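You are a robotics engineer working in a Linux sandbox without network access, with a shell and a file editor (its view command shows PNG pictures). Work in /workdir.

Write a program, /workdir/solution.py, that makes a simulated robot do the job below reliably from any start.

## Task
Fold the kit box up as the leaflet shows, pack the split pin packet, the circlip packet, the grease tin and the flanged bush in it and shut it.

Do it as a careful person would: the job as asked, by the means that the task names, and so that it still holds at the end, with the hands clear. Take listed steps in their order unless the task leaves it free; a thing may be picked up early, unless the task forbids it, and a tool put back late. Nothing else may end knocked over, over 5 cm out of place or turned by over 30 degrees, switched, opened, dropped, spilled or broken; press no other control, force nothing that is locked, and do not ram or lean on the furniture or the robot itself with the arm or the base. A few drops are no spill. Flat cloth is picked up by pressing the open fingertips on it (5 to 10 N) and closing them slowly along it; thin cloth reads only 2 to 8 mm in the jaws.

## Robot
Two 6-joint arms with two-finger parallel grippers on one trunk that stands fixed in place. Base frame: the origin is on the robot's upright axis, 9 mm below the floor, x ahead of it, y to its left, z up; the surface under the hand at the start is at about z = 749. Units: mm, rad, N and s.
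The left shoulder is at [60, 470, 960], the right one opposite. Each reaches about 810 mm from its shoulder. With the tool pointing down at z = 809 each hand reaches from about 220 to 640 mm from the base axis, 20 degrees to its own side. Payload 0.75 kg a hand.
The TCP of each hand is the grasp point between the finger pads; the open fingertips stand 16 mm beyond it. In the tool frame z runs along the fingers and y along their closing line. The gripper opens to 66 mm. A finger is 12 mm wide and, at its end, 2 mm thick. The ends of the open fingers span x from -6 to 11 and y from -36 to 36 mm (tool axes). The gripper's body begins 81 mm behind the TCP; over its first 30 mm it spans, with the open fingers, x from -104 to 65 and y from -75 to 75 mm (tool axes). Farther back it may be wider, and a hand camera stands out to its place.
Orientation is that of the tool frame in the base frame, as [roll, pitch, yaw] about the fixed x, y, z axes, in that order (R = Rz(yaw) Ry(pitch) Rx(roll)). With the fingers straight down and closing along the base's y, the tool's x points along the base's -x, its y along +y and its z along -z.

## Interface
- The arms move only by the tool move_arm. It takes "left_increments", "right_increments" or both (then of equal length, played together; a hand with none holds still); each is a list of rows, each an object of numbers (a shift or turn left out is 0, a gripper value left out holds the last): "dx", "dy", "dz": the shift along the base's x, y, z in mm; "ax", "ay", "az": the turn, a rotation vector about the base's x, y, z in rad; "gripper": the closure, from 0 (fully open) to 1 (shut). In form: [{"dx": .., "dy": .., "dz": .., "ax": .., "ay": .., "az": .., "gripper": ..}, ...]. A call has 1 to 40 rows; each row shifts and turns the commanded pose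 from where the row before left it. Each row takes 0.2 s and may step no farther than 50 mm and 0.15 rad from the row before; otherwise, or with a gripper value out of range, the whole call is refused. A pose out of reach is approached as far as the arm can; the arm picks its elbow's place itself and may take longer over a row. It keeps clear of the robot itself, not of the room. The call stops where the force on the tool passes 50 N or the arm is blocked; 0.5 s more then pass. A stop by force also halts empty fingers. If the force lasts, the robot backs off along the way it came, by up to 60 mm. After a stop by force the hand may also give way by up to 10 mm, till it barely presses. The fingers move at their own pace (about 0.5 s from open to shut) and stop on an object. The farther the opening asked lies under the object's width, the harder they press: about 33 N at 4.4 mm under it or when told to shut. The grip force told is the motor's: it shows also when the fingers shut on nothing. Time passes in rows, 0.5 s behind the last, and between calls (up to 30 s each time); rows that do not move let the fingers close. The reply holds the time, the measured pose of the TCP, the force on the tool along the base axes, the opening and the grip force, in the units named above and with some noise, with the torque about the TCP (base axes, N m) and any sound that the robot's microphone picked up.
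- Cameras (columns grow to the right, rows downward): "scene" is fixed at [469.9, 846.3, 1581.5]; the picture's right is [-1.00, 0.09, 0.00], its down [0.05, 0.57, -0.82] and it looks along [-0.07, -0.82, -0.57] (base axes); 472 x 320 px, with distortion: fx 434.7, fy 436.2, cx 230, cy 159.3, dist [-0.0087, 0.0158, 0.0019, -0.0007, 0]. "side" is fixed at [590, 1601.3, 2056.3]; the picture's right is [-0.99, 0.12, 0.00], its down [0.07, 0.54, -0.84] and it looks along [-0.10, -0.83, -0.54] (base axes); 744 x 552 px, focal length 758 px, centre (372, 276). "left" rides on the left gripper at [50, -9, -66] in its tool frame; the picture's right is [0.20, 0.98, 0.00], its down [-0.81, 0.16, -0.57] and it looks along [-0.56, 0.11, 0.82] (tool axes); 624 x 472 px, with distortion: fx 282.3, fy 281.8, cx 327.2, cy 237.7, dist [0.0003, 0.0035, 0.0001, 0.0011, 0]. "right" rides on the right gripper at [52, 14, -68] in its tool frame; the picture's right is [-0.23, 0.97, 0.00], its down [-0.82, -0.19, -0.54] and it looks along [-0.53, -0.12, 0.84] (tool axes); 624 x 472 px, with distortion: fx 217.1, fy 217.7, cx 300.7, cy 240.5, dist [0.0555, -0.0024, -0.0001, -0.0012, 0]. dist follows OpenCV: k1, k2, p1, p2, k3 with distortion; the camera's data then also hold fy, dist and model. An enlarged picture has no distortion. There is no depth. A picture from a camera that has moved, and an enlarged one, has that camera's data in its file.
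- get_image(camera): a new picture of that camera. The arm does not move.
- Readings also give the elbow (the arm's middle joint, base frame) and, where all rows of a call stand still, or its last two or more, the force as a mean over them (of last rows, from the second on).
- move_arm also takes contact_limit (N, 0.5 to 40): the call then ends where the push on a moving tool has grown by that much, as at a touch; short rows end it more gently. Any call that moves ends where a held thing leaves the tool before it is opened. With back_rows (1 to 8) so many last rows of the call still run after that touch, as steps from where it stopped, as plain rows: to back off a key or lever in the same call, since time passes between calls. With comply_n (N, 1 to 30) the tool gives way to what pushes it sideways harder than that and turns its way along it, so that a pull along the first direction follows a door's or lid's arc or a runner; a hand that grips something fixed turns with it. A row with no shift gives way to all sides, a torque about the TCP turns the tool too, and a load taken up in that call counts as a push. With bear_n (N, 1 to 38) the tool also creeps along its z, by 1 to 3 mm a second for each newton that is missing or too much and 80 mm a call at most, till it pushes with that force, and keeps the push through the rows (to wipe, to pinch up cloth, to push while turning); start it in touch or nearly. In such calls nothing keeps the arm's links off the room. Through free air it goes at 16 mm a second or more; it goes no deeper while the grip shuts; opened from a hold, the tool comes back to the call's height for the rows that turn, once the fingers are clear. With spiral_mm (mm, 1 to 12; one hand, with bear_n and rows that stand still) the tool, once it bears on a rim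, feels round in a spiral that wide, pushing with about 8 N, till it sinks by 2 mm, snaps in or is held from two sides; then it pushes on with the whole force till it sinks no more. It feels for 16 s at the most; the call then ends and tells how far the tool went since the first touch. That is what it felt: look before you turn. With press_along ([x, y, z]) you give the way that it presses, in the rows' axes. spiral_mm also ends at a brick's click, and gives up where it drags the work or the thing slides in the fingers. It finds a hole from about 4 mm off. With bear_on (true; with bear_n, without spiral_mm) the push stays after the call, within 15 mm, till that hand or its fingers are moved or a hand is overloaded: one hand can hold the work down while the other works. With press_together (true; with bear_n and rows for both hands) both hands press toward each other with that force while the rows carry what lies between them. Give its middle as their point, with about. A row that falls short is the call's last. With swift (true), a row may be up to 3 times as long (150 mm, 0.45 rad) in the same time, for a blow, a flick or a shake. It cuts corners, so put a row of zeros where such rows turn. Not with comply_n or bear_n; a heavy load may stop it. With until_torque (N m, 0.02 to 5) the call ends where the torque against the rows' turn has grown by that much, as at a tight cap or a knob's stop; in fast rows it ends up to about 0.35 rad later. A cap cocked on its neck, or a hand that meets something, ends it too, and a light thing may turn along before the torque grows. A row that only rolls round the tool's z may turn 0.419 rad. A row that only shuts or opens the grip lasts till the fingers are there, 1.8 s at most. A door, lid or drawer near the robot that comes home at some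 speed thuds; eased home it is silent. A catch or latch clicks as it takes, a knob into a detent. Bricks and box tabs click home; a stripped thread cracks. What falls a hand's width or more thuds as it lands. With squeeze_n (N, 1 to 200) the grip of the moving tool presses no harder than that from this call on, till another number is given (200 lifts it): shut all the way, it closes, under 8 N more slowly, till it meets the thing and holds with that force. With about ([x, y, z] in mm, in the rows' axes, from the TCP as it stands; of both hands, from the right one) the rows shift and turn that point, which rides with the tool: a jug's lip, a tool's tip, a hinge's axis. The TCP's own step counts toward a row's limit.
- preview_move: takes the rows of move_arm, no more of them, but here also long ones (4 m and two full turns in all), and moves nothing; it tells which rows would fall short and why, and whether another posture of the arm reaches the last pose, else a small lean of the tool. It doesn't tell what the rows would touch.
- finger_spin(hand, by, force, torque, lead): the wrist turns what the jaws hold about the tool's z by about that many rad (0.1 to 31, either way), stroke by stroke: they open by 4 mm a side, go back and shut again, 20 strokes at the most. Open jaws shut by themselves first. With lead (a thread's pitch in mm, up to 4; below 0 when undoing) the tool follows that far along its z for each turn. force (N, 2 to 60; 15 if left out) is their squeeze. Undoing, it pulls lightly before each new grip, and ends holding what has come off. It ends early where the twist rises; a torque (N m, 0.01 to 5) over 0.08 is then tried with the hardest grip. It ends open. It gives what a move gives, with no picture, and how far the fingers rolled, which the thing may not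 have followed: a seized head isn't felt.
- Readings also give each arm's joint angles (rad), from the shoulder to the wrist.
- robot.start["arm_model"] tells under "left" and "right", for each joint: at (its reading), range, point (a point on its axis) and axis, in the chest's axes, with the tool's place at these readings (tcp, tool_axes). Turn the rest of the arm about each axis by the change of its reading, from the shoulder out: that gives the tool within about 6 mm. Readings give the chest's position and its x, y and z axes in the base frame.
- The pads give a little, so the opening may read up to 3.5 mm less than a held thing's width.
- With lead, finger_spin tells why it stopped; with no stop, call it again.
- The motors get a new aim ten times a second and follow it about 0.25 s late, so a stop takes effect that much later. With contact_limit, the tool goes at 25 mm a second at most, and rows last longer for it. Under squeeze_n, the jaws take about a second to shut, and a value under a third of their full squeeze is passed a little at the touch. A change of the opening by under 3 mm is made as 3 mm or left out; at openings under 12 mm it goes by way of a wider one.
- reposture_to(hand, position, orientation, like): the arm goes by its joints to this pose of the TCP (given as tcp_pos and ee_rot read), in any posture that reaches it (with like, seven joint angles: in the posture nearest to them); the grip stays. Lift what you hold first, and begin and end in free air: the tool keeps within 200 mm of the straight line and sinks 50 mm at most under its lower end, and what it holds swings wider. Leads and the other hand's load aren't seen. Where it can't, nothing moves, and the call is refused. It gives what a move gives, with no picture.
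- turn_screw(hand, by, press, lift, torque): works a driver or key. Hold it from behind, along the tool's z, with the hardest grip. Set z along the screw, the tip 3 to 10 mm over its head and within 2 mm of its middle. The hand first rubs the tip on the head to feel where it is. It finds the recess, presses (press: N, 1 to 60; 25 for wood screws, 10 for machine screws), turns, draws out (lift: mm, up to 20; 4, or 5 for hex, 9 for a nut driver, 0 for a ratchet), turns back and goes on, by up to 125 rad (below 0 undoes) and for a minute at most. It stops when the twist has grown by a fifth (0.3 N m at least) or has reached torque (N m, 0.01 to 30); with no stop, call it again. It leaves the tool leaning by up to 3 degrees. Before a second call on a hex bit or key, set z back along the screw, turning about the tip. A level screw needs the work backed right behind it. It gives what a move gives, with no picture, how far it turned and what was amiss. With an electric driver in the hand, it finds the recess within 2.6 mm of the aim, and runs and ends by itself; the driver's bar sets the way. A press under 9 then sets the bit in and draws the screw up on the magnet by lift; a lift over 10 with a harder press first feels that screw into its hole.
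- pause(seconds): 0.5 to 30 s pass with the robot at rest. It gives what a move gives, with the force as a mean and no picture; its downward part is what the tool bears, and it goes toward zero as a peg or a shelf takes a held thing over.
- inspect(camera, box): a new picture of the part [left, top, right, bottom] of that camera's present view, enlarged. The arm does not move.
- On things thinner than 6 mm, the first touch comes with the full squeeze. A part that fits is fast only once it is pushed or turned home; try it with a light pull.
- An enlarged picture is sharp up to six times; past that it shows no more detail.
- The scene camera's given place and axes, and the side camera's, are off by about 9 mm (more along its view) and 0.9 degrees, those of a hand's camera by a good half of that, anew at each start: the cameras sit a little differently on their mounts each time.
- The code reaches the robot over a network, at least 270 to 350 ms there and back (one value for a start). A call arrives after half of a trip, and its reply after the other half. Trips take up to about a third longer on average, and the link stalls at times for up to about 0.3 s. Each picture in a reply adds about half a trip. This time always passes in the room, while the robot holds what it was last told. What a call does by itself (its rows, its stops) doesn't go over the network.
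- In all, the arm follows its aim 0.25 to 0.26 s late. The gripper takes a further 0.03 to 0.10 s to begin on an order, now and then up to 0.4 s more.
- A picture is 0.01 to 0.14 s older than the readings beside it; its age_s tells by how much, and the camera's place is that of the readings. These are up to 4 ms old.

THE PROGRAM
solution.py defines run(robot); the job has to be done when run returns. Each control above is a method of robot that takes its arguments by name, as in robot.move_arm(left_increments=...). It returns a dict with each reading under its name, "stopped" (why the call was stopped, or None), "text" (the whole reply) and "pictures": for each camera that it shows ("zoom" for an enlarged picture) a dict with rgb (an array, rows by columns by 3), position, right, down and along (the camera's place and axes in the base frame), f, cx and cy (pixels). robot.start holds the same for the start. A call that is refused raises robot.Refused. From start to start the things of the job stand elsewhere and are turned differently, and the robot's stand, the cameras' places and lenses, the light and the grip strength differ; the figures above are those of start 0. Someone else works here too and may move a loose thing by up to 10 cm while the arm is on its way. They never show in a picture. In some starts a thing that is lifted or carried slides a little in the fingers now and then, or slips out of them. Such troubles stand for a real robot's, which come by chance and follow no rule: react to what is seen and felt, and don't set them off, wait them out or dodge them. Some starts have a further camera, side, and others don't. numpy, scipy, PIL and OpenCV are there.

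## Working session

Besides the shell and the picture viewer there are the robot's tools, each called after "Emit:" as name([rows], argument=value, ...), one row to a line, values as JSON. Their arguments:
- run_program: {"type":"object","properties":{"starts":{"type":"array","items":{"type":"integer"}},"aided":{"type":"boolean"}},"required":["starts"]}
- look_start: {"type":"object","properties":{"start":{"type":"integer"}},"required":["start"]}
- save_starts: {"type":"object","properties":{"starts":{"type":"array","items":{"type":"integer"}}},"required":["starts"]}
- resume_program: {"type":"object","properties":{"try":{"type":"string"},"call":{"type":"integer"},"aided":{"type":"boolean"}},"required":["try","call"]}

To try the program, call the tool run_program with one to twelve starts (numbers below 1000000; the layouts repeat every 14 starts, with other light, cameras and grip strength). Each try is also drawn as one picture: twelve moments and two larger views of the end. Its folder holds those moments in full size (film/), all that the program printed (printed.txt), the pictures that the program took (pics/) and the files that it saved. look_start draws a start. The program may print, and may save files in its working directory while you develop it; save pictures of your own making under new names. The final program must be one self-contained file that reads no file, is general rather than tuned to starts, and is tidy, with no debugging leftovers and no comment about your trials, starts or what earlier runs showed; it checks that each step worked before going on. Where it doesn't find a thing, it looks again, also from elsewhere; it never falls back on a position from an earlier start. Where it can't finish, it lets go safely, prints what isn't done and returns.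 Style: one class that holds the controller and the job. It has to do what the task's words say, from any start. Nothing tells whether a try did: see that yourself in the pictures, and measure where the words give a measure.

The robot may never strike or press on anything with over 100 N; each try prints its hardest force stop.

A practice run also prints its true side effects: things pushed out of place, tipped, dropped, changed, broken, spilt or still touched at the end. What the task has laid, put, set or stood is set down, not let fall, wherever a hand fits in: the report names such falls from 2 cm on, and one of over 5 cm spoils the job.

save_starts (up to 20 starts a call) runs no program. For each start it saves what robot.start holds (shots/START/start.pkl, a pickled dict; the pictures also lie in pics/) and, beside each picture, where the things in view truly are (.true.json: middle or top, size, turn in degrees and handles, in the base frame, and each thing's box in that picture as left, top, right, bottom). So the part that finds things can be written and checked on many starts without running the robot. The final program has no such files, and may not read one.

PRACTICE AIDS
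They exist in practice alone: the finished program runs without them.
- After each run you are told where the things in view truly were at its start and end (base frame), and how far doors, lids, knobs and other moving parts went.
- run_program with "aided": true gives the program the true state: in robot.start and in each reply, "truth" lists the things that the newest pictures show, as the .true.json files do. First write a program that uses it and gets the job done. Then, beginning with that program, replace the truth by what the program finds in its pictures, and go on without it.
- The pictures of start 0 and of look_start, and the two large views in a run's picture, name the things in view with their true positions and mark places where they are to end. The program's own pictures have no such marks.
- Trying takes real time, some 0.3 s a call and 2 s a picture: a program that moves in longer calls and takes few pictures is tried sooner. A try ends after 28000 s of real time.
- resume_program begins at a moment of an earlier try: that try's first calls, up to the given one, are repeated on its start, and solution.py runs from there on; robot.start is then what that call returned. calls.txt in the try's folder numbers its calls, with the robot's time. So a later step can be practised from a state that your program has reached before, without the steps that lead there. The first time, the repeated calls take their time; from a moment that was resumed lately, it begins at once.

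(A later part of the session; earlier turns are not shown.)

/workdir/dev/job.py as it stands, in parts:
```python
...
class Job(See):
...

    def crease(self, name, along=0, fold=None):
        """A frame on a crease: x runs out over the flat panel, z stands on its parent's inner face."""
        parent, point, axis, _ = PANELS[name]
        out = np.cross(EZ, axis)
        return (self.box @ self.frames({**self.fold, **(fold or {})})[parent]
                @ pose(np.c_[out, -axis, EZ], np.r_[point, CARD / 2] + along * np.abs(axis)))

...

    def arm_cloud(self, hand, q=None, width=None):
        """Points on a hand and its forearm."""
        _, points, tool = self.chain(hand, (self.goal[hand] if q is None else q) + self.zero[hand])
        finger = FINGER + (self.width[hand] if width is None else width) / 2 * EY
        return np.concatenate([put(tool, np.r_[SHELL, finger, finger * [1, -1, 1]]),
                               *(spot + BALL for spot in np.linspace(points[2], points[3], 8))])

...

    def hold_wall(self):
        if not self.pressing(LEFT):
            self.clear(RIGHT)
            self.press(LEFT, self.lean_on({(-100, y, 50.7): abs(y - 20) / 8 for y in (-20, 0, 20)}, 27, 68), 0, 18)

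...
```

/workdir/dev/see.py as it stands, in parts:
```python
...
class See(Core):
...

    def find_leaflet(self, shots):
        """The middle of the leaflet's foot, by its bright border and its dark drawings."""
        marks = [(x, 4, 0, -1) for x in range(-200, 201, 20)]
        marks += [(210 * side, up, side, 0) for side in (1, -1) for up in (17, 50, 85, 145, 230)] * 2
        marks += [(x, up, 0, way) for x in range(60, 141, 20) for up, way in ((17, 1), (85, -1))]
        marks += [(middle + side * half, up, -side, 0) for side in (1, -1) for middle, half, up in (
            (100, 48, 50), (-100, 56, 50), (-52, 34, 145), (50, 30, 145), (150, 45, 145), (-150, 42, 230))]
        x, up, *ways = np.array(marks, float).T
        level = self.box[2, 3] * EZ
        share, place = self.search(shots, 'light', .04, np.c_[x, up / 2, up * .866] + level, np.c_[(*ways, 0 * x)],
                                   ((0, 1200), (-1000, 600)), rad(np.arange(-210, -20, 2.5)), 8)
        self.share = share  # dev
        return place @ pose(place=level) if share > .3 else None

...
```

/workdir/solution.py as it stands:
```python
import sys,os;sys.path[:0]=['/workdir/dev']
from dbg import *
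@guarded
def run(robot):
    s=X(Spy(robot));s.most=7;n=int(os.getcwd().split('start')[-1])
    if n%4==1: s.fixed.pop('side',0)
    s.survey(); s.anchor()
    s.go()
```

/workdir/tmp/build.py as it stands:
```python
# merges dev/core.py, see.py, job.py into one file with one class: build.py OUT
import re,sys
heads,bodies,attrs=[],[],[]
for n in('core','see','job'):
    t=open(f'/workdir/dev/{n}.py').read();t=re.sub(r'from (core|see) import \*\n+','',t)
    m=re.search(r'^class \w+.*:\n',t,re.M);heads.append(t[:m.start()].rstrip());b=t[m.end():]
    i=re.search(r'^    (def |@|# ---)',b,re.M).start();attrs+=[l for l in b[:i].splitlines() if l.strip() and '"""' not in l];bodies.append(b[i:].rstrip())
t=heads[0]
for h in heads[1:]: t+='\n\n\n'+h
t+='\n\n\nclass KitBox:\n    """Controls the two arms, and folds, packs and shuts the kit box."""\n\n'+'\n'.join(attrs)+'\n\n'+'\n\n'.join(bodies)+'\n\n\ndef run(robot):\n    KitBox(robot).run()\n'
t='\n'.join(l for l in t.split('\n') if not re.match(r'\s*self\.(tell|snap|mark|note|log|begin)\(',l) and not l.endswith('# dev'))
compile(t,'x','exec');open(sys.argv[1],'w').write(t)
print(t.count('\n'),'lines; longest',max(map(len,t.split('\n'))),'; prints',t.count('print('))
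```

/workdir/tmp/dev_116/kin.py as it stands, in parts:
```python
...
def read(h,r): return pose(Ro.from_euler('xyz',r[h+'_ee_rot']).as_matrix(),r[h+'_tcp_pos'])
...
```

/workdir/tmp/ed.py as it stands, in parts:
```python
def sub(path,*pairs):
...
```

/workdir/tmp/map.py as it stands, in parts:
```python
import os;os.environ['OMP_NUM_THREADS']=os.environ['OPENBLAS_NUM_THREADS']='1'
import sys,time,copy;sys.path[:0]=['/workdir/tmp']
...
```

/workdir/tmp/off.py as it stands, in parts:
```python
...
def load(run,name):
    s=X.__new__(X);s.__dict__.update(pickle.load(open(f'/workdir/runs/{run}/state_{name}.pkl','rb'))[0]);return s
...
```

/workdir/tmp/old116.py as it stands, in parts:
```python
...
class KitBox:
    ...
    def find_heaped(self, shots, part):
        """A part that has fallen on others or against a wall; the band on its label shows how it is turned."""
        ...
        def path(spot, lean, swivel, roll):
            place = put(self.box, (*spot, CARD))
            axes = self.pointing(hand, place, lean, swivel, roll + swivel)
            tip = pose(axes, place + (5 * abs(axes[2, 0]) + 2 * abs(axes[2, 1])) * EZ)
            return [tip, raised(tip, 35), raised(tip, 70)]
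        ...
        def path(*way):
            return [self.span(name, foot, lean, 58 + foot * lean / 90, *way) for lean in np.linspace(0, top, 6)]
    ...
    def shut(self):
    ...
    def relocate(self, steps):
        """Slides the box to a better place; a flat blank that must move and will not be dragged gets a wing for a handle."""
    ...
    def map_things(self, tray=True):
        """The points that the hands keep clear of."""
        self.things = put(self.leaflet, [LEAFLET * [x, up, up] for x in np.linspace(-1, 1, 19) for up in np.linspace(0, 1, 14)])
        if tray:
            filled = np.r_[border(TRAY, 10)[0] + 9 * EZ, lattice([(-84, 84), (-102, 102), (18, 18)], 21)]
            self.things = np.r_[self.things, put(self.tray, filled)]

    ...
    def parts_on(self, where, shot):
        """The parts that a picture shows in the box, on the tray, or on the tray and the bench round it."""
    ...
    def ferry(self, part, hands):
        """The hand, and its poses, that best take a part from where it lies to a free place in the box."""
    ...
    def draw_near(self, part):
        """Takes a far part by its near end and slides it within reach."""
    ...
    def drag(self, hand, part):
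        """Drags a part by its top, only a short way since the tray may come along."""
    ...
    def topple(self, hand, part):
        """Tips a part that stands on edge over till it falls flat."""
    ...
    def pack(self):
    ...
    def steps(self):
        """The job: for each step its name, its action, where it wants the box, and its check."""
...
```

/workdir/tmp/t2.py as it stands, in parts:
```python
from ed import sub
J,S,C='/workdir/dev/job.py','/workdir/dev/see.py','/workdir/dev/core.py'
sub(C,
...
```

```bash
cd /workdir/tmp; cat > eq.py <<'EOF'
import os;os.environ['OMP_NUM_THREADS']=os.environ['OPENBLAS_NUM_THREADS']='1'
import sys,pickle,glob,copy,numpy as np,cv2,time
sys.path[:0]=['/workdir/dev']
import old116,final
from multiprocessing import Pool
def shots(f):
    d=pickle.load(open(f,'rb'))
    for x in d['shots']:
        im=cv2.imdecode(x['png'],-1);x['rgb']=np.ascontiguousarray(im[...,:3]);x['free']=im[...,3].astype('f4');image=x['rgb'].astype('f4')
        x['tan']=cv2.GaussianBlur(image[...,0]-image[...,2],(0,0),.8);x['hue']=cv2.GaussianBlur(x['tan']/(image.sum(2)+60),(0,0),1.5);x['light']=np.log(cv2.GaussianBlur(image.sum(2),(0,0),.7)+30)
    return d
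def flat(x):
    if isinstance(x,dict): return flat(list(x.values()))
    if isinstance(x,(list,tuple)): return [v for y in x for v in flat(y)]
    if x is None or isinstance(x,str): return [len(x or '')]
    return list(np.ravel(x).astype(float))
def step(s,M):
    left=[t for t in s.steps() if not t[3]()]
    if 'pack' in left[0][0] and not s.parts: return
    s.relocate(left);left[0][1](s)
    if 'pack' in left[0][0]: return s.ferry(s.parts[0],M.HANDS)
    return [t[:3:2] for t in left]
def rare(s,M):
    s.map_things(False);p=s.parts[0]
    for f in(lambda:s.draw_near(p),lambda:s.draw_near(s.parts[-1]),lambda:s.drag('left',p),lambda:s.topple('left',p)):
        try: f()
        except RuntimeError as e: print(' ',e)
    s.attempt=6;s.parts=[dict(p,where='box')];s.pack();return list(s.packed)
def lid(s,M): s.fold.update(back=48,lid=43,flap=55);s.shut()
def cut(s,M): s.attempt=1;return step(s,M)
def heap(s,M):
    d=shots('/workdir/runs/112_start237/log_0630_heap.pkl');s.box=d['box'];return s.find_heaped(d['shots'],{}),[s.parts_on('box',x) for x in d['shots']]
def refit(s,M):
    d=shots('/workdir/runs/116_start303/log_0362_review.pkl');s.refit(d['shots']);return s.box,s.fold
def one(job):
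    f,fn=job;out=[]
    for M in(old116,final):
        class K(M.KitBox):
            def play(s,tracks,free=True): rec.append((copy.deepcopy(tracks),s.squeeze));super().play(tracks,free)
        rec=[];s=K.__new__(K);s.__dict__.update(pickle.load(open(f,'rb'))[0]);s.dry=True
        try: rec.append(fn(s,M))
        except RuntimeError as e: rec.append(str(e));print(' ',e)
        out.append(np.array(flat([rec,s.box,s.fold])))
    return f.split('runs/')[1],fn.__name__,len(out[0]),len(out[1]),len(out[0])==len(out[1]) and float(np.abs(out[0]-out[1]).max())
R='/workdir/runs/116_start303/state_%s.pkl'
jobs=[(f,step) for f in sorted(glob.glob(R%'[0-9]*'))]+[(R%639,rare),(R%750,lid),(R%540,cut),(R%705,heap),(R%362,refit)]
with Pool(2) as p:
    for o in p.imap(one,jobs): print(*o,flush=True)
EOF
time python eq.py
```

```text
116_start303/state_114.pkl step 4800 4800 0.0
116_start303/state_156.pkl step 1599 1599 0.0
116_start303/state_167.pkl step 2314 2314 0.0
116_start303/state_188.pkl step 2026 2026 0.0
116_start303/state_203.pkl step 2093 2093 0.0
116_start303/state_216.pkl step 3279 3279 0.0
116_start303/state_253.pkl step 3630 3630 0.0
116_start303/state_285.pkl step 4817 4817 0.0
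116_start303/state_362.pkl step 4895 4895 0.0
116_start303/state_447.pkl step 5268 5268 0.0
116_start303/state_494.pkl step 6503 6503 0.0
116_start303/state_540.pkl step 7213 7213 0.0
116_start303/state_603.pkl step 31 31 0.0
116_start303/state_639.pkl step 66 66 0.0
116_start303/state_66.pkl step 7873 7873 0.0
116_start303/state_666.pkl step 654 654 0.0
116_start303/state_705.pkl step 31 31 0.0
116_start303/state_716.pkl step 31 31 0.0
116_start303/state_750.pkl step 7305 7305 0.0
116_start303/state_99.pkl step 2145 2145 0.0
116_start303/state_639.pkl rare 2612 2612 0.0
116_start303/state_750.pkl lid 3702 3702 0.0
116_start303/state_540.pkl cut 5929 5929 0.0
116_start303/state_705.pkl heap 355 355 0.0
116_start303/state_362.pkl refit 60 60 0.0
  no hand can take the part to the box
  no hand can take the part to the box
real	1m36.915s
user	3m0.849s
sys	0m2.528s
```

```bash
cd /workdir/tmp; python build.py /workdir/solution.py; cp /workdir/solution.py sol_117.py; cp -r ../dev dev_117; python - <<'EOF'
import ast,re,builtins,symtable
src=open('/workdir/solution.py').read();t=ast.parse(src)
top=symtable.symtable(src,'s','exec');g={s.get_name() for s in top.get_symbols() if s.is_assigned() or s.is_imported()}
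def walk(tb):
    for s in tb.get_symbols():
        if s.is_global() and s.get_name() not in g and not hasattr(builtins,s.get_name()): print('undefined',tb.get_name(),s.get_name())
    for c in tb.get_children(): walk(c)
walk(top)
for f in ast.walk(t):
    if isinstance(f,ast.FunctionDef):
        if len(re.findall(r'\b%s\b'%f.name,src))<2: print('unused def',f.name)
        st={n.id for n in ast.walk(f) if isinstance(n,ast.Name) and isinstance(n.ctx,ast.Store)}|{a.arg for a in f.args.args}
        ld={n.id for n in ast.walk(f) if isinstance(n,ast.Name) and isinstance(n.ctx,ast.Load)}
        if st-ld-{'_'}: print('unused',f.name,st-ld-{'_'})
for n in g:
    if len(re.findall(r'\b%s\b'%n,src))<2: print('unused global',n)
attrs=set(re.findall(r'self\.(\w+)',src));cls=[c for c in t.body if isinstance(c,ast.ClassDef)][0]
known={f.name for f in cls.body if isinstance(f,ast.FunctionDef)}|{n.id for a in cls.body if isinstance(a,ast.Assign) for n in ast.walk(a.targets[0]) if isinstance(n,ast.Name)}|{n.attr for n in ast.walk(t) if isinstance(n,ast.Attribute) and isinstance(n.ctx,ast.Store)}
print('unknown attrs',attrs-known)
EOF
grep -n -E "print\(|#" /workdir/solution.py | cut -c1-140
```

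```text
2367 lines; longest 120 ; prints 5
unused def __init__
unknown attrs set()
85:# The arms. Joint angles are mirrored for the left arm so that both share one model.
91:GIVE = np.array([18, 4, 4, 40, 15, 40]) * 1e-3      # rad per N m
92:TIP = pose(place=(4.2, 0, 16))                         # the fingertips in the tool frame
104:# The blank, in its own frame: x to the right, y toward the lid, z up from the bench.
105:# Each panel: its parent, a point on its crease, the crease's axis and its outline.
107:BENCH = 742.0                                          # a first guess; the cameras measure it
158:# The other things on the bench, and the shapes that the card springs into.
159:TRAY = np.array([93.0, 112.0, 13.0])                   # half its sides along the rim, and the rim's height
161:LEAFLET = np.array([210.0, 155.0, 265.0])              # half its width, and its top edge from its foot
187:# The job.
191:AMPLE = 18                                             # more room than this counts for no more
192:HOOK = 44                                              # the opening with which the hook's way is planned
197:# Ways to catch a flat edge, for pads that grip better or worse: lean, squeeze, share of the push, pull.
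199:SLOTS = (0, 32), (0, -23), (-54, 5), (54, 5)           # places in the box: two round parts, two packets
237:    squeeze = 200                           # the limit of the grip, in N
238:    dry = False                             # a rehearsal, in which the robot does not move
239:    clicked = False                         # the tabs were heard to click home
240:    fast = ()                               # the creases that no longer move
241:    creased = ()                            # the panels that have been folded up once
242:    peak = {}                               # the angle at which each of them was left
243:    things = NOTHING                        # points on the tray and the leaflet
244:    spare = AMPLE                           # the least room that the planned moves leave
245:    attempt = 0                             # how often the present step has been begun before
246:    squared = ()                            # the sides that have been set upright
247:    taken = None                            # the part last grasped
255:        self.zero = {h: np.zeros(6) for h in HANDS}          # true joint angles less the readings
256:        self.mount = {}                                      # each hand camera in its tool frame
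257:        self.aim = {h: pose(place=8 * EZ) @ self.reading(h) for h in HANDS}      # the commanded pose
258:        self.drift = {h: np.zeros(6) for h in HANDS}         # the way each joint last moved
276:    # ------------------------------------------------------------------ kinematics
338:    # ------------------------------------------------------------------ motion
481:    # ------------------------------------------------------------------ cameras
582:    # ------------------------------------------------------------------ the card in pictures
675:    # ------------------------------------------------------------------ calibration
858:    # ------------------------------------------------------------------ the half folded box
1009:    # ------------------------------------------------------------------ room
1162:    # ------------------------------------------------------------------ flat panels
1302:    # ------------------------------------------------------------------ one hand holds, one pushes
1809:    # ------------------------------------------------------------------ where the box is to lie
1921:                print(f'survey: {error}')
1969:    # ------------------------------------------------------------------ packing
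2252:    # ------------------------------------------------------------------ the whole job
2265:                    print(f'letting go: {error}')
2300:                print(f'{tries[-1]}: {error}')
2315:            print(error)
2316:        print('Not done: ' + ', '.join(left) if left else 'The box is folded, packed and shut.')
```

```bash
cd /workdir/tmp; sed -i 's/\* 1e-3      # rad per N m/* 1e-3         # rad per N m/' ../dev/core.py; sed -i 's/^# The blank, in its own frame/# The blank, in its own frame/' ../dev/core.py; python - <<'EOF'
from ed import sub
sub('/workdir/dev/job.py','    def crease(self, name, along=0, fold=None):','    # ------------------------------------------------------------------ room\n\n    def crease(self, name, along=0, fold=None):',
'    # ------------------------------------------------------------------ room\n\n    def arm_cloud','    def arm_cloud',
'    def hold_wall(self):','    # ------------------------------------------------------------------ the lid\n\n    def hold_wall(self):')
sub('/workdir/dev/see.py','    def find_leaflet(','    # ------------------------------------------------------------------ the other things\n\n    def find_leaflet(')
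EOF
python build.py /workdir/solution.py; cp /workdir/solution.py sol_117.py; rm -r dev_117; cp -r ../dev dev_117; sed -n 88,94p ../solution.py
```

```text
2371 lines; longest 120 ; prints 5
UPPER_ARM, FOREARM, HAND = np.array([59.55, 0, 300]), 300.0, 199.8
LOW = np.array([-3.05, -1.81, 0.25, -3.05, -1.83, -3.05])
HIGH = np.array([3.05, 1.22, 3.10, 3.05, 2.19, 3.05])
GIVE = np.array([18, 4, 4, 40, 15, 40]) * 1e-3         # rad per N m
TIP = pose(place=(4.2, 0, 16))                         # the fingertips in the tool frame
OPEN = 66.0
FINGER = np.array([(x, y, z) for z, xs, ys in (
```

Emit:
run_program(starts=[306,307,308,309,310,311,312,313,314,315,316,317], aided=false)

```text
start 306: the program ran to its end; ended at 1630 s after 784 calls; force stops 0; side effects: none; picture: runs/117_start306/film.png
truly, at the start (base frame, mm): kit box middle [314.0, -124.0, 733.0], turned -106.0 degrees; split pin packet middle [493.0, 189.0, 745.0], turned -153.0 degrees; kit box inside top [316.0, -124.0, 734.0], turned -106.0 degrees; circlip packet middle [491.0, 112.0, 744.0], turned 10.0 degrees; grease tin middle [369.0, 119.0, 743.0], turned 94.0 degrees; flanged bush middle [357.0, 216.0, 744.0], turned -6.0 degrees; service kit tray middle [431.0, 165.0, 738.0], turned -92.0 degrees; kit box back wall middle [407.0, -151.0, 733.0], turned to -0.0 degrees (shut 90.0, open 0.0); kit box left side middle [350.0, -3.0, 733.0], turned to 0.0 degrees (shut 90.0, open 0.0); kit box left back ear middle [442.0, -30.0, 733.0], turned to 0.0 degrees (shut 90.0, open 0.0); kit box front wall middle [222.0, -97.0, 733.0], turned to -0.0 degrees (shut 90.0, open 0.0); kit box left front ear middle [256.0, 24.0, 733.0], turned to -0.0 degrees (shut 90.0, open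 0.0); kit box wall top middle [195.0, -89.0, 733.0], turned to -0.0 degrees (shut 90.0, open 0.0); kit box right side middle [279.0, -245.0, 733.0], turned to 0.0 degrees (shut 90.0, open 0.0); kit box lid middle [494.0, -177.0, 733.0], turned to 0.0 degrees (shut 90.0, open 0.0); kit box inner wall middle [169.0, -81.0, 733.0], turned to -0.0 degrees (shut 90.0, open 0.0)
truly, at the end (base frame, mm): kit box middle [317.0, -88.0, 733.0], turned -145.0 degrees; split pin packet middle [274.0, -120.0, 744.0], turned -54.0 degrees; kit box inside top [317.0, -90.0, 734.0], turned -145.0 degrees; circlip packet middle [363.0, -60.0, 743.0], turned -50.0 degrees; grease tin middle [302.0, -66.0, 742.0], turned 175.0 degrees; flanged bush middle [332.0, -112.0, 743.0], turned -176.0 degrees; kit box right back ear middle [294.0, -187.0, 757.0], turned to 89.4 degrees (shut 90.0, open 0.0); service kit tray middle [431.0, 165.0, 738.0], turned -92.0 degrees; kit box back wall middle [358.0, -148.0, 757.0], turned to 87.4 degrees (shut 90.0, open 0.0); kit box right lid wing middle [241.0, -145.0, 764.0], turned to 98.5 degrees (shut 90.0, open 0.0); kit box right side middle [233.0, -146.0, 757.0], turned to 89.2 degrees (shut 90.0, open 0.0); kit box lid middle [321.0, -94.0, 782.0], turned to 92.1 degrees (shut 90.0, open 0.0); kit box left back ear middle [417.0, -102.0, 757.0], turned to 89.4 degrees (shut 90.0, open 0.0); kit box left front ear middle [337.0, 9.0, 758.0], turned to 89.6 degrees (shut 90.0, open 0.0); kit box wall top middle [277.0, -32.0, 782.0], turned to 85.8 degrees (shut 90.0, open 0.0); kit box front wall middle [276.0, -29.0, 757.0], turned to 89.4 degrees (shut 90.0, open 0.0)
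truly, parts that move: kit box back wall turns from 90 (shut) to 0 (open) degrees: -0 at the start, -0.8 to 90.5 on the way, 87.4 at the end; kit box left side turns from 90 (shut) to 0 (open) degrees: 0 at the start, 0 to 145.1 on the way, 89.2 at the end; kit box left back ear turns from 90 (shut) to 0 (open) degrees: 0 at the start, -20.3 to 137.3 on the way, 89.4 at the end; kit box front wall turns from 90 (shut) to 0 (open) degrees: -0 at the start, -0.5 to 91.3 on the way, 89.4 at the end; kit box left front ear turns from 90 (shut) to 0 (open) degrees: -0 at the start, -19.9 to 137.6 on the way, 89.6 at the end; kit box wall top turns from 90 (shut) to 0 (open) degrees: -0 at the start, -0.2 to 96.9 on the way, 85.8 at the end; kit box right side turns from 90 (shut) to 0 (open) degrees: 0 at the start, 0 to 146.6 on the way, 89.2 at the end; kit box lid turns from 90 (shut) to 0 (open) degrees: 0 at the start, -0.6 to 92.1 on the way, 92.1 at the end
The box is folded, packed and shut.

start 307: the program ran to its end; ended at 1767 s after 826 calls; force stops 0; side effects: none; picture: runs/117_start307/film.png
truly, at the start (base frame, mm): kit box middle [362.0, -285.0, 732.0], turned -101.0 degrees; split pin packet middle [444.0, 26.0, 744.0], turned -66.0 degrees; kit box inside top [364.0, -285.0, 733.0], turned -101.0 degrees; circlip packet middle [462.0, -73.0, 743.0], turned 149.0 degrees; grease tin middle [371.0, 33.0, 743.0], turned -152.0 degrees; flanged bush middle [349.0, -57.0, 743.0], turned -143.0 degrees; service kit tray middle [405.0, -4.0, 737.0], turned -95.0 degrees; kit box back wall middle [457.0, -304.0, 732.0], turned to -0.0 degrees (shut 90.0, open 0.0); kit box right side middle [337.0, -408.0, 732.0], turned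 to 0.0 degrees (shut 90.0, open 0.0); kit box front wall middle [268.0, -265.0, 732.0], turned to -0.0 degrees (shut 90.0, open 0.0); kit box right back ear middle [431.0, -427.0, 732.0], turned to 0.0 degrees (shut 90.0, open 0.0); kit box left side middle [387.0, -161.0, 732.0], turned to 0.0 degrees (shut 90.0, open 0.0); kit box wall top middle [241.0, -260.0, 732.0], turned to -0.0 degrees (shut 90.0, open 0.0); kit box left back ear middle [481.0, -180.0, 732.0], turned to 0.0 degrees (shut 90.0, open 0.0); kit box lid middle [546.0, -322.0, 732.0], turned to 0.0 degrees (shut 90.0, open 0.0); kit box right front ear middle [242.0, -389.0, 732.0], turned to -0.0 degrees (shut 90.0, open 0.0)
truly, at the end (base frame, mm): kit box middle [391.0, -274.0, 732.0], turned -119.0 degrees; split pin packet middle [444.0, 26.0, 744.0], turned -66.0 degrees; kit box inside top [392.0, -275.0, 733.0], turned -119.0 degrees; circlip packet middle [462.0, -73.0, 743.0], turned 149.0 degrees; grease tin middle [371.0, 33.0, 743.0], turned -152.0 degrees; flanged bush middle [349.0, -57.0, 743.0], turned -143.0 degrees; kit box right side middle [341.0, -364.0, 756.0], turned to 87.6 degrees (shut 90.0, open 0.0); kit box right back ear middle [419.0, -375.0, 757.0], turned to 78.7 degrees (shut 90.0, open 0.0); kit box right front ear middle [291.0, -303.0, 757.0], turned to 79.8 degrees (shut 90.0, open 0.0); kit box inner wall middle [300.0, -224.0, 776.0], turned to 71.1 degrees (shut 90.0, open 0.0); kit box wall top middle [288.0, -217.0, 755.0], turned to 35.4 degrees (shut 90.0, open 0.0); kit box front wall middle [309.0, -228.0, 742.0], turned to 24.4 degrees (shut 90.0, open 0.0); kit box back wall middle [475.0, -320.0, 732.0], turned to -0.0 degrees (shut 90.0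, open 0.0); kit box left back ear middle [492.0, -243.0, 757.0], turned to 79.1 degrees (shut 90.0, open 0.0); kit box left front ear middle [362.0, -174.0, 757.0], turned to 80.0 degrees (shut 90.0, open 0.0); kit box right lid wing middle [502.0, -467.0, 732.0], turned to 0.5 degrees (shut 90.0, open 0.0)
truly, parts that move: kit box back wall turns from 90 (shut) to 0 (open) degrees: -0 at the start, -1.9 to 0.9 on the way, -0 at the end; kit box right side turns from 90 (shut) to 0 (open) degrees: 0 at the start, 0 to 147.5 on the way, 87.6 at the end; kit box front wall turns from 90 (shut) to 0 (open) degrees: -0 at the start, -1.6 to 91.4 on the way, 24.4 at the end; kit box right back ear turns from 90 (shut) to 0 (open) degrees: 0 at the start, -27.6 to 137.1 on the way, 78.7 at the end; kit box left side turns from 90 (shut) to 0 (open) degrees: 0 at the start, 0 to 147.9 on the way, 88.1 at the end; kit box wall top turns from 90 (shut) to 0 (open) degrees: -0 at the start, -0.2 to 70.8 on the way, 35.4 at the end; kit box left back ear turns from 90 (shut) to 0 (open) degrees: 0 at the start, -27.8 to 137.5 on the way, 79.1 at the end; kit box lid turns from 90 (shut) to 0 (open) degrees: 0 at the start, 0 to 0.2 on the way, 0 at the end
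lock the front wall: the left hand fell short
letting go: the left hand fell short
lock the front wall: the front wall is not up
lock the front wall: the right hand has no hold
lock the front wall: the front wall is not up
lock the front wall: the right hand has no hold
lock the front wall: the front wall is not up
lock the front wall: the front wall is not up
lock the front wall: the front wall is not up
Not done: lock the front wall, fold the right wing, fold the left wing, raise the back wall, pack part 1 of 4, pack part 2 of 4, pack part 3 of 4, pack part 4 of 4, shut the lid

start 308: the program ran to its end; ended at 1569 s after 696 calls; force stops 0; side effects: none; picture: runs/117_start308/film.png
truly, at the start (base frame, mm): kit box middle [269.0, -138.0, 750.0], turned -136.0 degrees; split pin packet middle [563.0, -13.0, 761.0], turned -57.0 degrees; kit box inside top [270.0, -139.0, 752.0], turned -136.0 degrees; circlip packet middle [510.0, -68.0, 761.0], turned -140.0 degrees; grease tin middle [493.0, 52.0, 761.0], turned -48.0 degrees; flanged bush middle [419.0, 29.0, 762.0], turned 90.0 degrees; kit box back wall middle [336.0, -207.0, 750.0], turned to -0.0 degrees (shut 90.0, open 0.0); kit box lid middle [399.0, -273.0, 750.0], turned to 0.0 degrees (shut 90.0, open 0.0); kit box left back ear middle [426.0, -120.0, 750.0], turned to 0.0 degrees (shut 90.0, open 0.0); kit box left lid wing middle [484.0, -195.0, 750.0], turned to 0.0 degrees (shut 90.0, open 0.0); kit box left side middle [360.0, -51.0, 750.0], turned to 0.0 degrees (shut 90.0, open 0.0); kit box left front ear middle [292.0, 20.0, 750.0], turned to -0.0 degrees (shut 90.0, open 0.0); kit box right back ear middle [244.0, -294.0, 750.0], turned to 0.0 degrees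 (shut 90.0, open 0.0); kit box lid flap middle [458.0, -336.0, 750.0], turned to 0.0 degrees (shut 90.0, open 0.0); kit box right lid wing middle [317.0, -355.0, 750.0], turned to 0.0 degrees (shut 90.0, open 0.0); kit box right side middle [178.0, -225.0, 750.0], turned to 0.0 degrees (shut 90.0, open 0.0)
truly, at the end (base frame, mm): kit box middle [300.0, -146.0, 750.0], turned -146.0 degrees; split pin packet middle [267.0, -194.0, 760.0], turned -63.0 degrees; kit box inside top [301.0, -148.0, 752.0], turned -146.0 degrees; circlip packet middle [346.0, -120.0, 760.0], turned -61.0 degrees; grease tin middle [287.0, -127.0, 760.0], turned 16.0 degrees; flanged bush middle [318.0, -176.0, 761.0], turned 3.0 degrees; kit box right back ear middle [277.0, -245.0, 775.0], turned to 89.4 degrees (shut 90.0, open 0.0); kit box back wall middle [341.0, -207.0, 775.0], turned to 87.4 degrees (shut 90.0, open 0.0); kit box lid middle [304.0, -152.0, 800.0], turned to 91.7 degrees (shut 90.0, open 0.0); kit box leaflet middle [432.0, -640.0, 881.0], turned -148.0 degrees; kit box right lid wing middle [224.0, -202.0, 782.0], turned to 98.5 degrees (shut 90.0, open 0.0); kit box right side middle [216.0, -203.0, 775.0], turned to 89.1 degrees (shut 90.0, open 0.0); kit box left back ear middle [400.0, -162.0, 774.0], turned to 89.5 degrees (shut 90.0, open 0.0); kit box left lid wing middle [381.0, -97.0, 782.0], turned to 99.6 degrees (shut 90.0, open 0.0); kit box wall top middle [262.0, -90.0, 799.0], turned to 87.4 degrees (shut 90.0, open 0.0); kit box lid flap middle [267.0, -97.0, 781.0], turned to 87.8 degrees (shut 90.0, open 0.0)
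truly, parts that move: kit box back wall turns from 90 (shut) to 0 (open) degrees: -0 at the start, -0.7 to 90 on the way, 87.4 at the end; kit box lid turns from 90 (shut) to 0 (open) degrees: 0 at the start, -1 to 91.7 on the way, 91.7 at the end; kit box left back ear turns from 90 (shut) to 0 (open) degrees: 0 at the start, -21.3 to 137.8 on the way, 89.5 at the end; kit box left lid wing turns from 90 (shut) to 0 (open) degrees: 0 at the start, 0 to 172 on the way, 99.6 at the end; kit box left side turns from 90 (shut) to 0 (open) degrees: 0 at the start, 0 to 145.5 on the way, 91.5 at the end; kit box left front ear turns from 90 (shut) to 0 (open) degrees: -0 at the start, -20.9 to 137.4 on the way, 89.6 at the end; kit box right back ear turns from 90 (shut) to 0 (open) degrees: 0 at the start, -24.9 to 136.7 on the way, 89.4 at the end; kit box lid flap turns from 90 (shut) to 0 (open) degrees: 0 at the start, 0 to 110.5 on the way, 87.8 at the end
The box is folded, packed and shut.

start 309: the program ran to its end; ended at 1546 s after 705 calls; force stops 0; side effects: none; picture: runs/117_start309/film.png
truly, at the start (base frame, mm): kit box middle [300.0, -205.0, 748.0], turned -140.0 degrees; split pin packet middle [506.0, 13.0, 759.0], turned 25.0 degrees; kit box inside top [301.0, -207.0, 749.0], turned -140.0 degrees; circlip packet middle [454.0, -49.0, 759.0], turned 122.0 degrees; grease tin middle [459.0, 66.0, 759.0], turned -58.0 degrees; flanged bush middle [370.0, 21.0, 758.0], turned 106.0 degrees; kit box back wall middle [362.0, -279.0, 748.0], turned to -0.0 degrees (shut 90.0, open 0.0); kit box left back ear middle [458.0, -198.0, 748.0], turned to 0.0 degrees (shut 90.0, open 0.0); kit box left side middle [397.0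, -124.0, 748.0], turned to 0.0 degrees (shut 90.0, open 0.0); kit box left front ear middle [334.0, -50.0, 748.0], turned to -0.0 degrees (shut 90.0, open 0.0); service kit tray middle [453.0, 21.0, 753.0], turned -146.0 degrees; kit box lid middle [420.0, -349.0, 748.0], turned to 0.0 degrees (shut 90.0, open 0.0); kit box left lid wing middle [511.0, -277.0, 748.0], turned to 0.0 degrees (shut 90.0, open 0.0); kit box right back ear middle [265.0, -359.0, 748.0], turned to 0.0 degrees (shut 90.0, open 0.0); kit box front wall middle [238.0, -131.0, 748.0], turned to -0.0 degrees (shut 90.0, open 0.0); kit box right side middle [203.0, -286.0, 748.0], turned to 0.0 degrees (shut 90.0, open 0.0)
truly, at the end (base frame, mm): kit box middle [315.0, -211.0, 748.0], turned -131.0 degrees; split pin packet middle [286.0, -257.0, 758.0], turned 145.0 degrees; kit box inside top [317.0, -212.0, 749.0], turned -131.0 degrees; circlip packet middle [360.0, -181.0, 759.0], turned 144.0 degrees; grease tin middle [299.0, -199.0, 758.0], turned 46.0 degrees; flanged bush middle [337.0, -235.0, 758.0], turned 33.0 degrees; kit box right back ear middle [318.0, -312.0, 773.0], turned to 89.4 degrees (shut 90.0, open 0.0); kit box back wall middle [370.0, -259.0, 772.0], turned to 87.5 degrees (shut 90.0, open 0.0); kit box right lid wing middle [256.0, -285.0, 778.0], turned to 98.5 degrees (shut 90.0, open 0.0); kit box lid middle [321.0, -216.0, 796.0], turned to 92.8 degrees (shut 90.0, open 0.0); kit box right side middle [248.0, -288.0, 772.0], turned to 89.3 degrees (shut 90.0, open 0.0); kit box left back ear middle [416.0, -201.0, 773.0], turned to 89.4 degrees (shut 90.0, open 0.0); kit box wall top middle [264.0, -166.0, 797.0], turned to 88.8 degrees (shut 90.0, open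 0.0); kit box lid flap middle [270.0, -171.0, 776.0], turned to 86.8 degrees (shut 90.0, open 0.0); kit box inner wall middle [267.0, -168.0, 773.0], turned to 90.4 degrees (shut 90.0, open 0.0); kit box left lid wing middle [381.0, -143.0, 778.0], turned to 99.7 degrees (shut 90.0, open 0.0)
truly, parts that move: kit box back wall turns from 90 (shut) to 0 (open) degrees: -0 at the start, -0.9 to 90.5 on the way, 87.5 at the end; kit box left back ear turns from 90 (shut) to 0 (open) degrees: 0 at the start, -19.3 to 136.6 on the way, 89.4 at the end; kit box left side turns from 90 (shut) to 0 (open) degrees: 0 at the start, 0 to 144.8 on the way, 89.3 at the end; kit box left front ear turns from 90 (shut) to 0 (open) degrees: -0 at the start, -19 to 136.5 on the way, 89.6 at the end; kit box lid turns from 90 (shut) to 0 (open) degrees: 0 at the start, -0.6 to 92.8 on the way, 92.8 at the end; kit box left lid wing turns from 90 (shut) to 0 (open) degrees: 0 at the start, 0 to 172 on the way, 99.7 at the end; kit box right back ear turns from 90 (shut) to 0 (open) degrees: 0 at the start, -27.8 to 137.7 on the way, 89.4 at the end; kit box front wall turns from 90 (shut) to 0 (open) degrees: -0 at the start, -0.7 to 91.3 on the way, 89.4 at the end
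The box is folded, packed and shut.

start 310: the program ran to its end; ended at 1560 s after 721 calls; force stops 0; side effects: none; picture: runs/117_start310/film.png
truly, at the start (base frame, mm): kit box middle [290.0, -85.0, 749.0], turned -145.0 degrees; split pin packet middle [535.0, 150.0, 761.0], turned 52.0 degrees; kit box inside top [291.0, -86.0, 751.0], turned -145.0 degrees; circlip packet middle [494.0, 91.0, 761.0], turned -48.0 degrees; grease tin middle [477.0, 223.0, 760.0], turned 92.0 degrees; flanged bush middle [405.0, 114.0, 760.0], turned 146.0 degrees; kit box back wall middle [345.0, -164.0, 749.0], turned to -0.0 degrees (shut 90.0, open 0.0); kit box left side middle [393.0, -12.0, 749.0], turned to 0.0 degrees (shut 90.0, open 0.0); kit box left back ear middle [448.0, -91.0, 749.0], turned to 0.0 degrees (shut 90.0, open 0.0); kit box front wall middle [234.0, -6.0, 749.0], turned to -0.0 degrees (shut 90.0, open 0.0); kit box left front ear middle [337.0, 67.0, 749.0], turned to -0.0 degrees (shut 90.0, open 0.0); kit box wall top middle [218.0, 17.0, 749.0], turned to -0.0 degrees (shut 90.0, open 0.0); kit box lid middle [397.0, -238.0, 749.0], turned to -0.0 degrees (shut 90.0, open 0.0); kit box right side middle [186.0, -157.0, 749.0], turned to 0.0 degrees (shut 90.0, open 0.0); kit box inner wall middle [202.0, 39.0, 749.0], turned to -0.0 degrees (shut 90.0, open 0.0); kit box left lid wing middle [494.0, -174.0, 749.0], turned to 0.0 degrees (shut 90.0, open 0.0)
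truly, at the end (base frame, mm): kit box middle [300.0, -97.0, 749.0], turned -147.0 degrees; split pin packet middle [254.0, -121.0, 760.0], turned -52.0 degrees; kit box inside top [301.0, -98.0, 751.0], turned -147.0 degrees; circlip packet middle [346.0, -70.0, 760.0], turned -51.0 degrees; grease tin middle [318.0, -126.0, 760.0], turned -102.0 degrees; flanged bush middle [288.0, -79.0, 760.0], turned -137.0 degrees; kit box right back ear middle [275.0, -195.0, 774.0], turned to 89.4 degrees (shut 90.0, open 0.0); kit box back wall middle [340.0, -158.0, 774.0], turned to 87.5 degrees (shut 90.0, open 0.0); kit box leaflet middle [565.0, -568.0, 880.0], turned -135.0 degrees; kit box right lid wing middle [224.0, -151.0, 779.0], turned to 99.7 degrees (shut 90.0, open 0.0); kit box lid middle [304.0, -103.0, 798.0], turned to 93.0 degrees (shut 90.0, open 0.0); kit box right side middle [215.0, -152.0, 774.0], turned to 89.4 degrees (shut 90.0, open 0.0); kit box left back ear middle [400.0, -115.0, 774.0], turned to 89.4 degrees (shut 90.0, open 0.0); kit box left lid wing middle [381.0, -50.0, 780.0], turned to 100.4 degrees (shut 90.0, open 0.0); kit box wall top middle [263.0, -39.0, 798.0], turned to 90.8 degrees (shut 90.0, open 0.0); kit box left side middle [386.0, -42.0, 774.0], turned to 89.4 degrees (shut 90.0, open 0.0)
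truly, parts that move: kit box back wall turns from 90 (shut) to 0 (open) degrees: -0 at the start, -0.8 to 90.5 on the way, 87.5 at the end; kit box left side turns from 90 (shut) to 0 (open) degrees: 0 at the start, 0 to 143.6 on the way, 89.4 at the end; kit box left back ear turns from 90 (shut) to 0 (open) degrees: 0 at the start, -16.7 to 137.7 on the way, 89.4 at the end; kit box front wall turns from 90 (shut) to 0 (open) degrees: -0 at the start, -1.7 to 91.4 on the way, 89.4 at the end; kit box left front ear turns from 90 (shut) to 0 (open) degrees: -0 at the start, -16.4 to 137.9 on the way, 89.6 at the end; kit box wall top turns from 90 (shut) to 0 (open) degrees: -0 at the start, -0.1 to 97 on the way, 90.8 at the end; kit box lid turns from 90 (shut) to 0 (open) degrees: -0 at the start, -0.8 to 93 on the way, 93 at the end; kit box right side turns from 90 (shut) to 0 (open) degrees: 0 at the start, 0 to 146.9 on the way, 89.4 at the end
The box is folded, packed and shut.

start 311: the program ran to its end; ended at 1603 s after 710 calls; force stops 0; side effects: none; picture: runs/117_start311/film.png
truly, at the start (base frame, mm): kit box middle [308.0, -150.0, 736.0], turned -95.0 degrees; split pin packet middle [407.0, 178.0, 747.0], turned 70.0 degrees; kit box inside top [309.0, -150.0, 737.0], turned -95.0 degrees; circlip packet middle [417.0, 73.0, 747.0], turned -16.0 degrees; grease tin middle [333.0, 55.0, 747.0], turned -41.0 degrees; flanged bush middle [296.0, 137.0, 747.0], turned 53.0 degrees; service kit tray middle [354.0, 123.0, 741.0], turned -80.0 degrees; kit box left side middle [318.0, -24.0, 736.0], turned to 0.0 degrees (shut 90.0, open 0.0); kit box front wall middle [212.0, -142.0, 736.0], turned to -0.0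 degrees (shut 90.0, open 0.0); kit box left front ear middle [221.0, -16.0, 736.0], turned to -0.0 degrees (shut 90.0, open 0.0); kit box wall top middle [184.0, -139.0, 736.0], turned to -0.0 degrees (shut 90.0, open 0.0); kit box left back ear middle [413.0, -32.0, 736.0], turned to 0.0 degrees (shut 90.0, open 0.0); kit box inner wall middle [157.0, -137.0, 736.0], turned to -0.0 degrees (shut 90.0, open 0.0); kit box back wall middle [404.0, -158.0, 736.0], turned to -0.0 degrees (shut 90.0, open 0.0); kit box right side middle [297.0, -275.0, 736.0], turned to 0.0 degrees (shut 90.0, open 0.0); kit box right front ear middle [200.0, -267.0, 736.0], turned to -0.0 degrees (shut 90.0, open 0.0)
truly, at the end (base frame, mm): kit box middle [322.0, -136.0, 736.0], turned -152.0 degrees; split pin packet middle [273.0, -158.0, 746.0], turned -59.0 degrees; kit box inside top [323.0, -138.0, 737.0], turned -152.0 degrees; circlip packet middle [368.0, -109.0, 746.0], turned -56.0 degrees; grease tin middle [335.0, -167.0, 746.0], turned -158.0 degrees; flanged bush middle [311.0, -117.0, 746.0], turned -17.0 degrees; kit box right back ear middle [288.0, -231.0, 761.0], turned to 89.4 degrees (shut 90.0, open 0.0); kit box back wall middle [356.0, -201.0, 760.0], turned to 87.5 degrees (shut 90.0, open 0.0); kit box lid middle [326.0, -143.0, 784.0], turned to 92.8 degrees (shut 90.0, open 0.0); kit box right lid wing middle [241.0, -184.0, 766.0], turned to 99.0 degrees (shut 90.0, open 0.0); kit box left back ear middle [420.0, -163.0, 761.0], turned to 89.4 degrees (shut 90.0, open 0.0); kit box right side middle [232.0, -183.0, 760.0], turned to 89.5 degrees (shut 90.0, open 0.0); kit box left lid wing middle [407.0, -97.0, 766.0], turned to 100.6 degrees (shut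 90.0, open 0.0); kit box wall top middle [291.0, -76.0, 785.0], turned to 92.6 degrees (shut 90.0, open 0.0); kit box left side middle [413.0, -89.0, 760.0], turned to 89.5 degrees (shut 90.0, open 0.0); kit box right front ear middle [226.0, -109.0, 761.0], turned to 89.6 degrees (shut 90.0, open 0.0)
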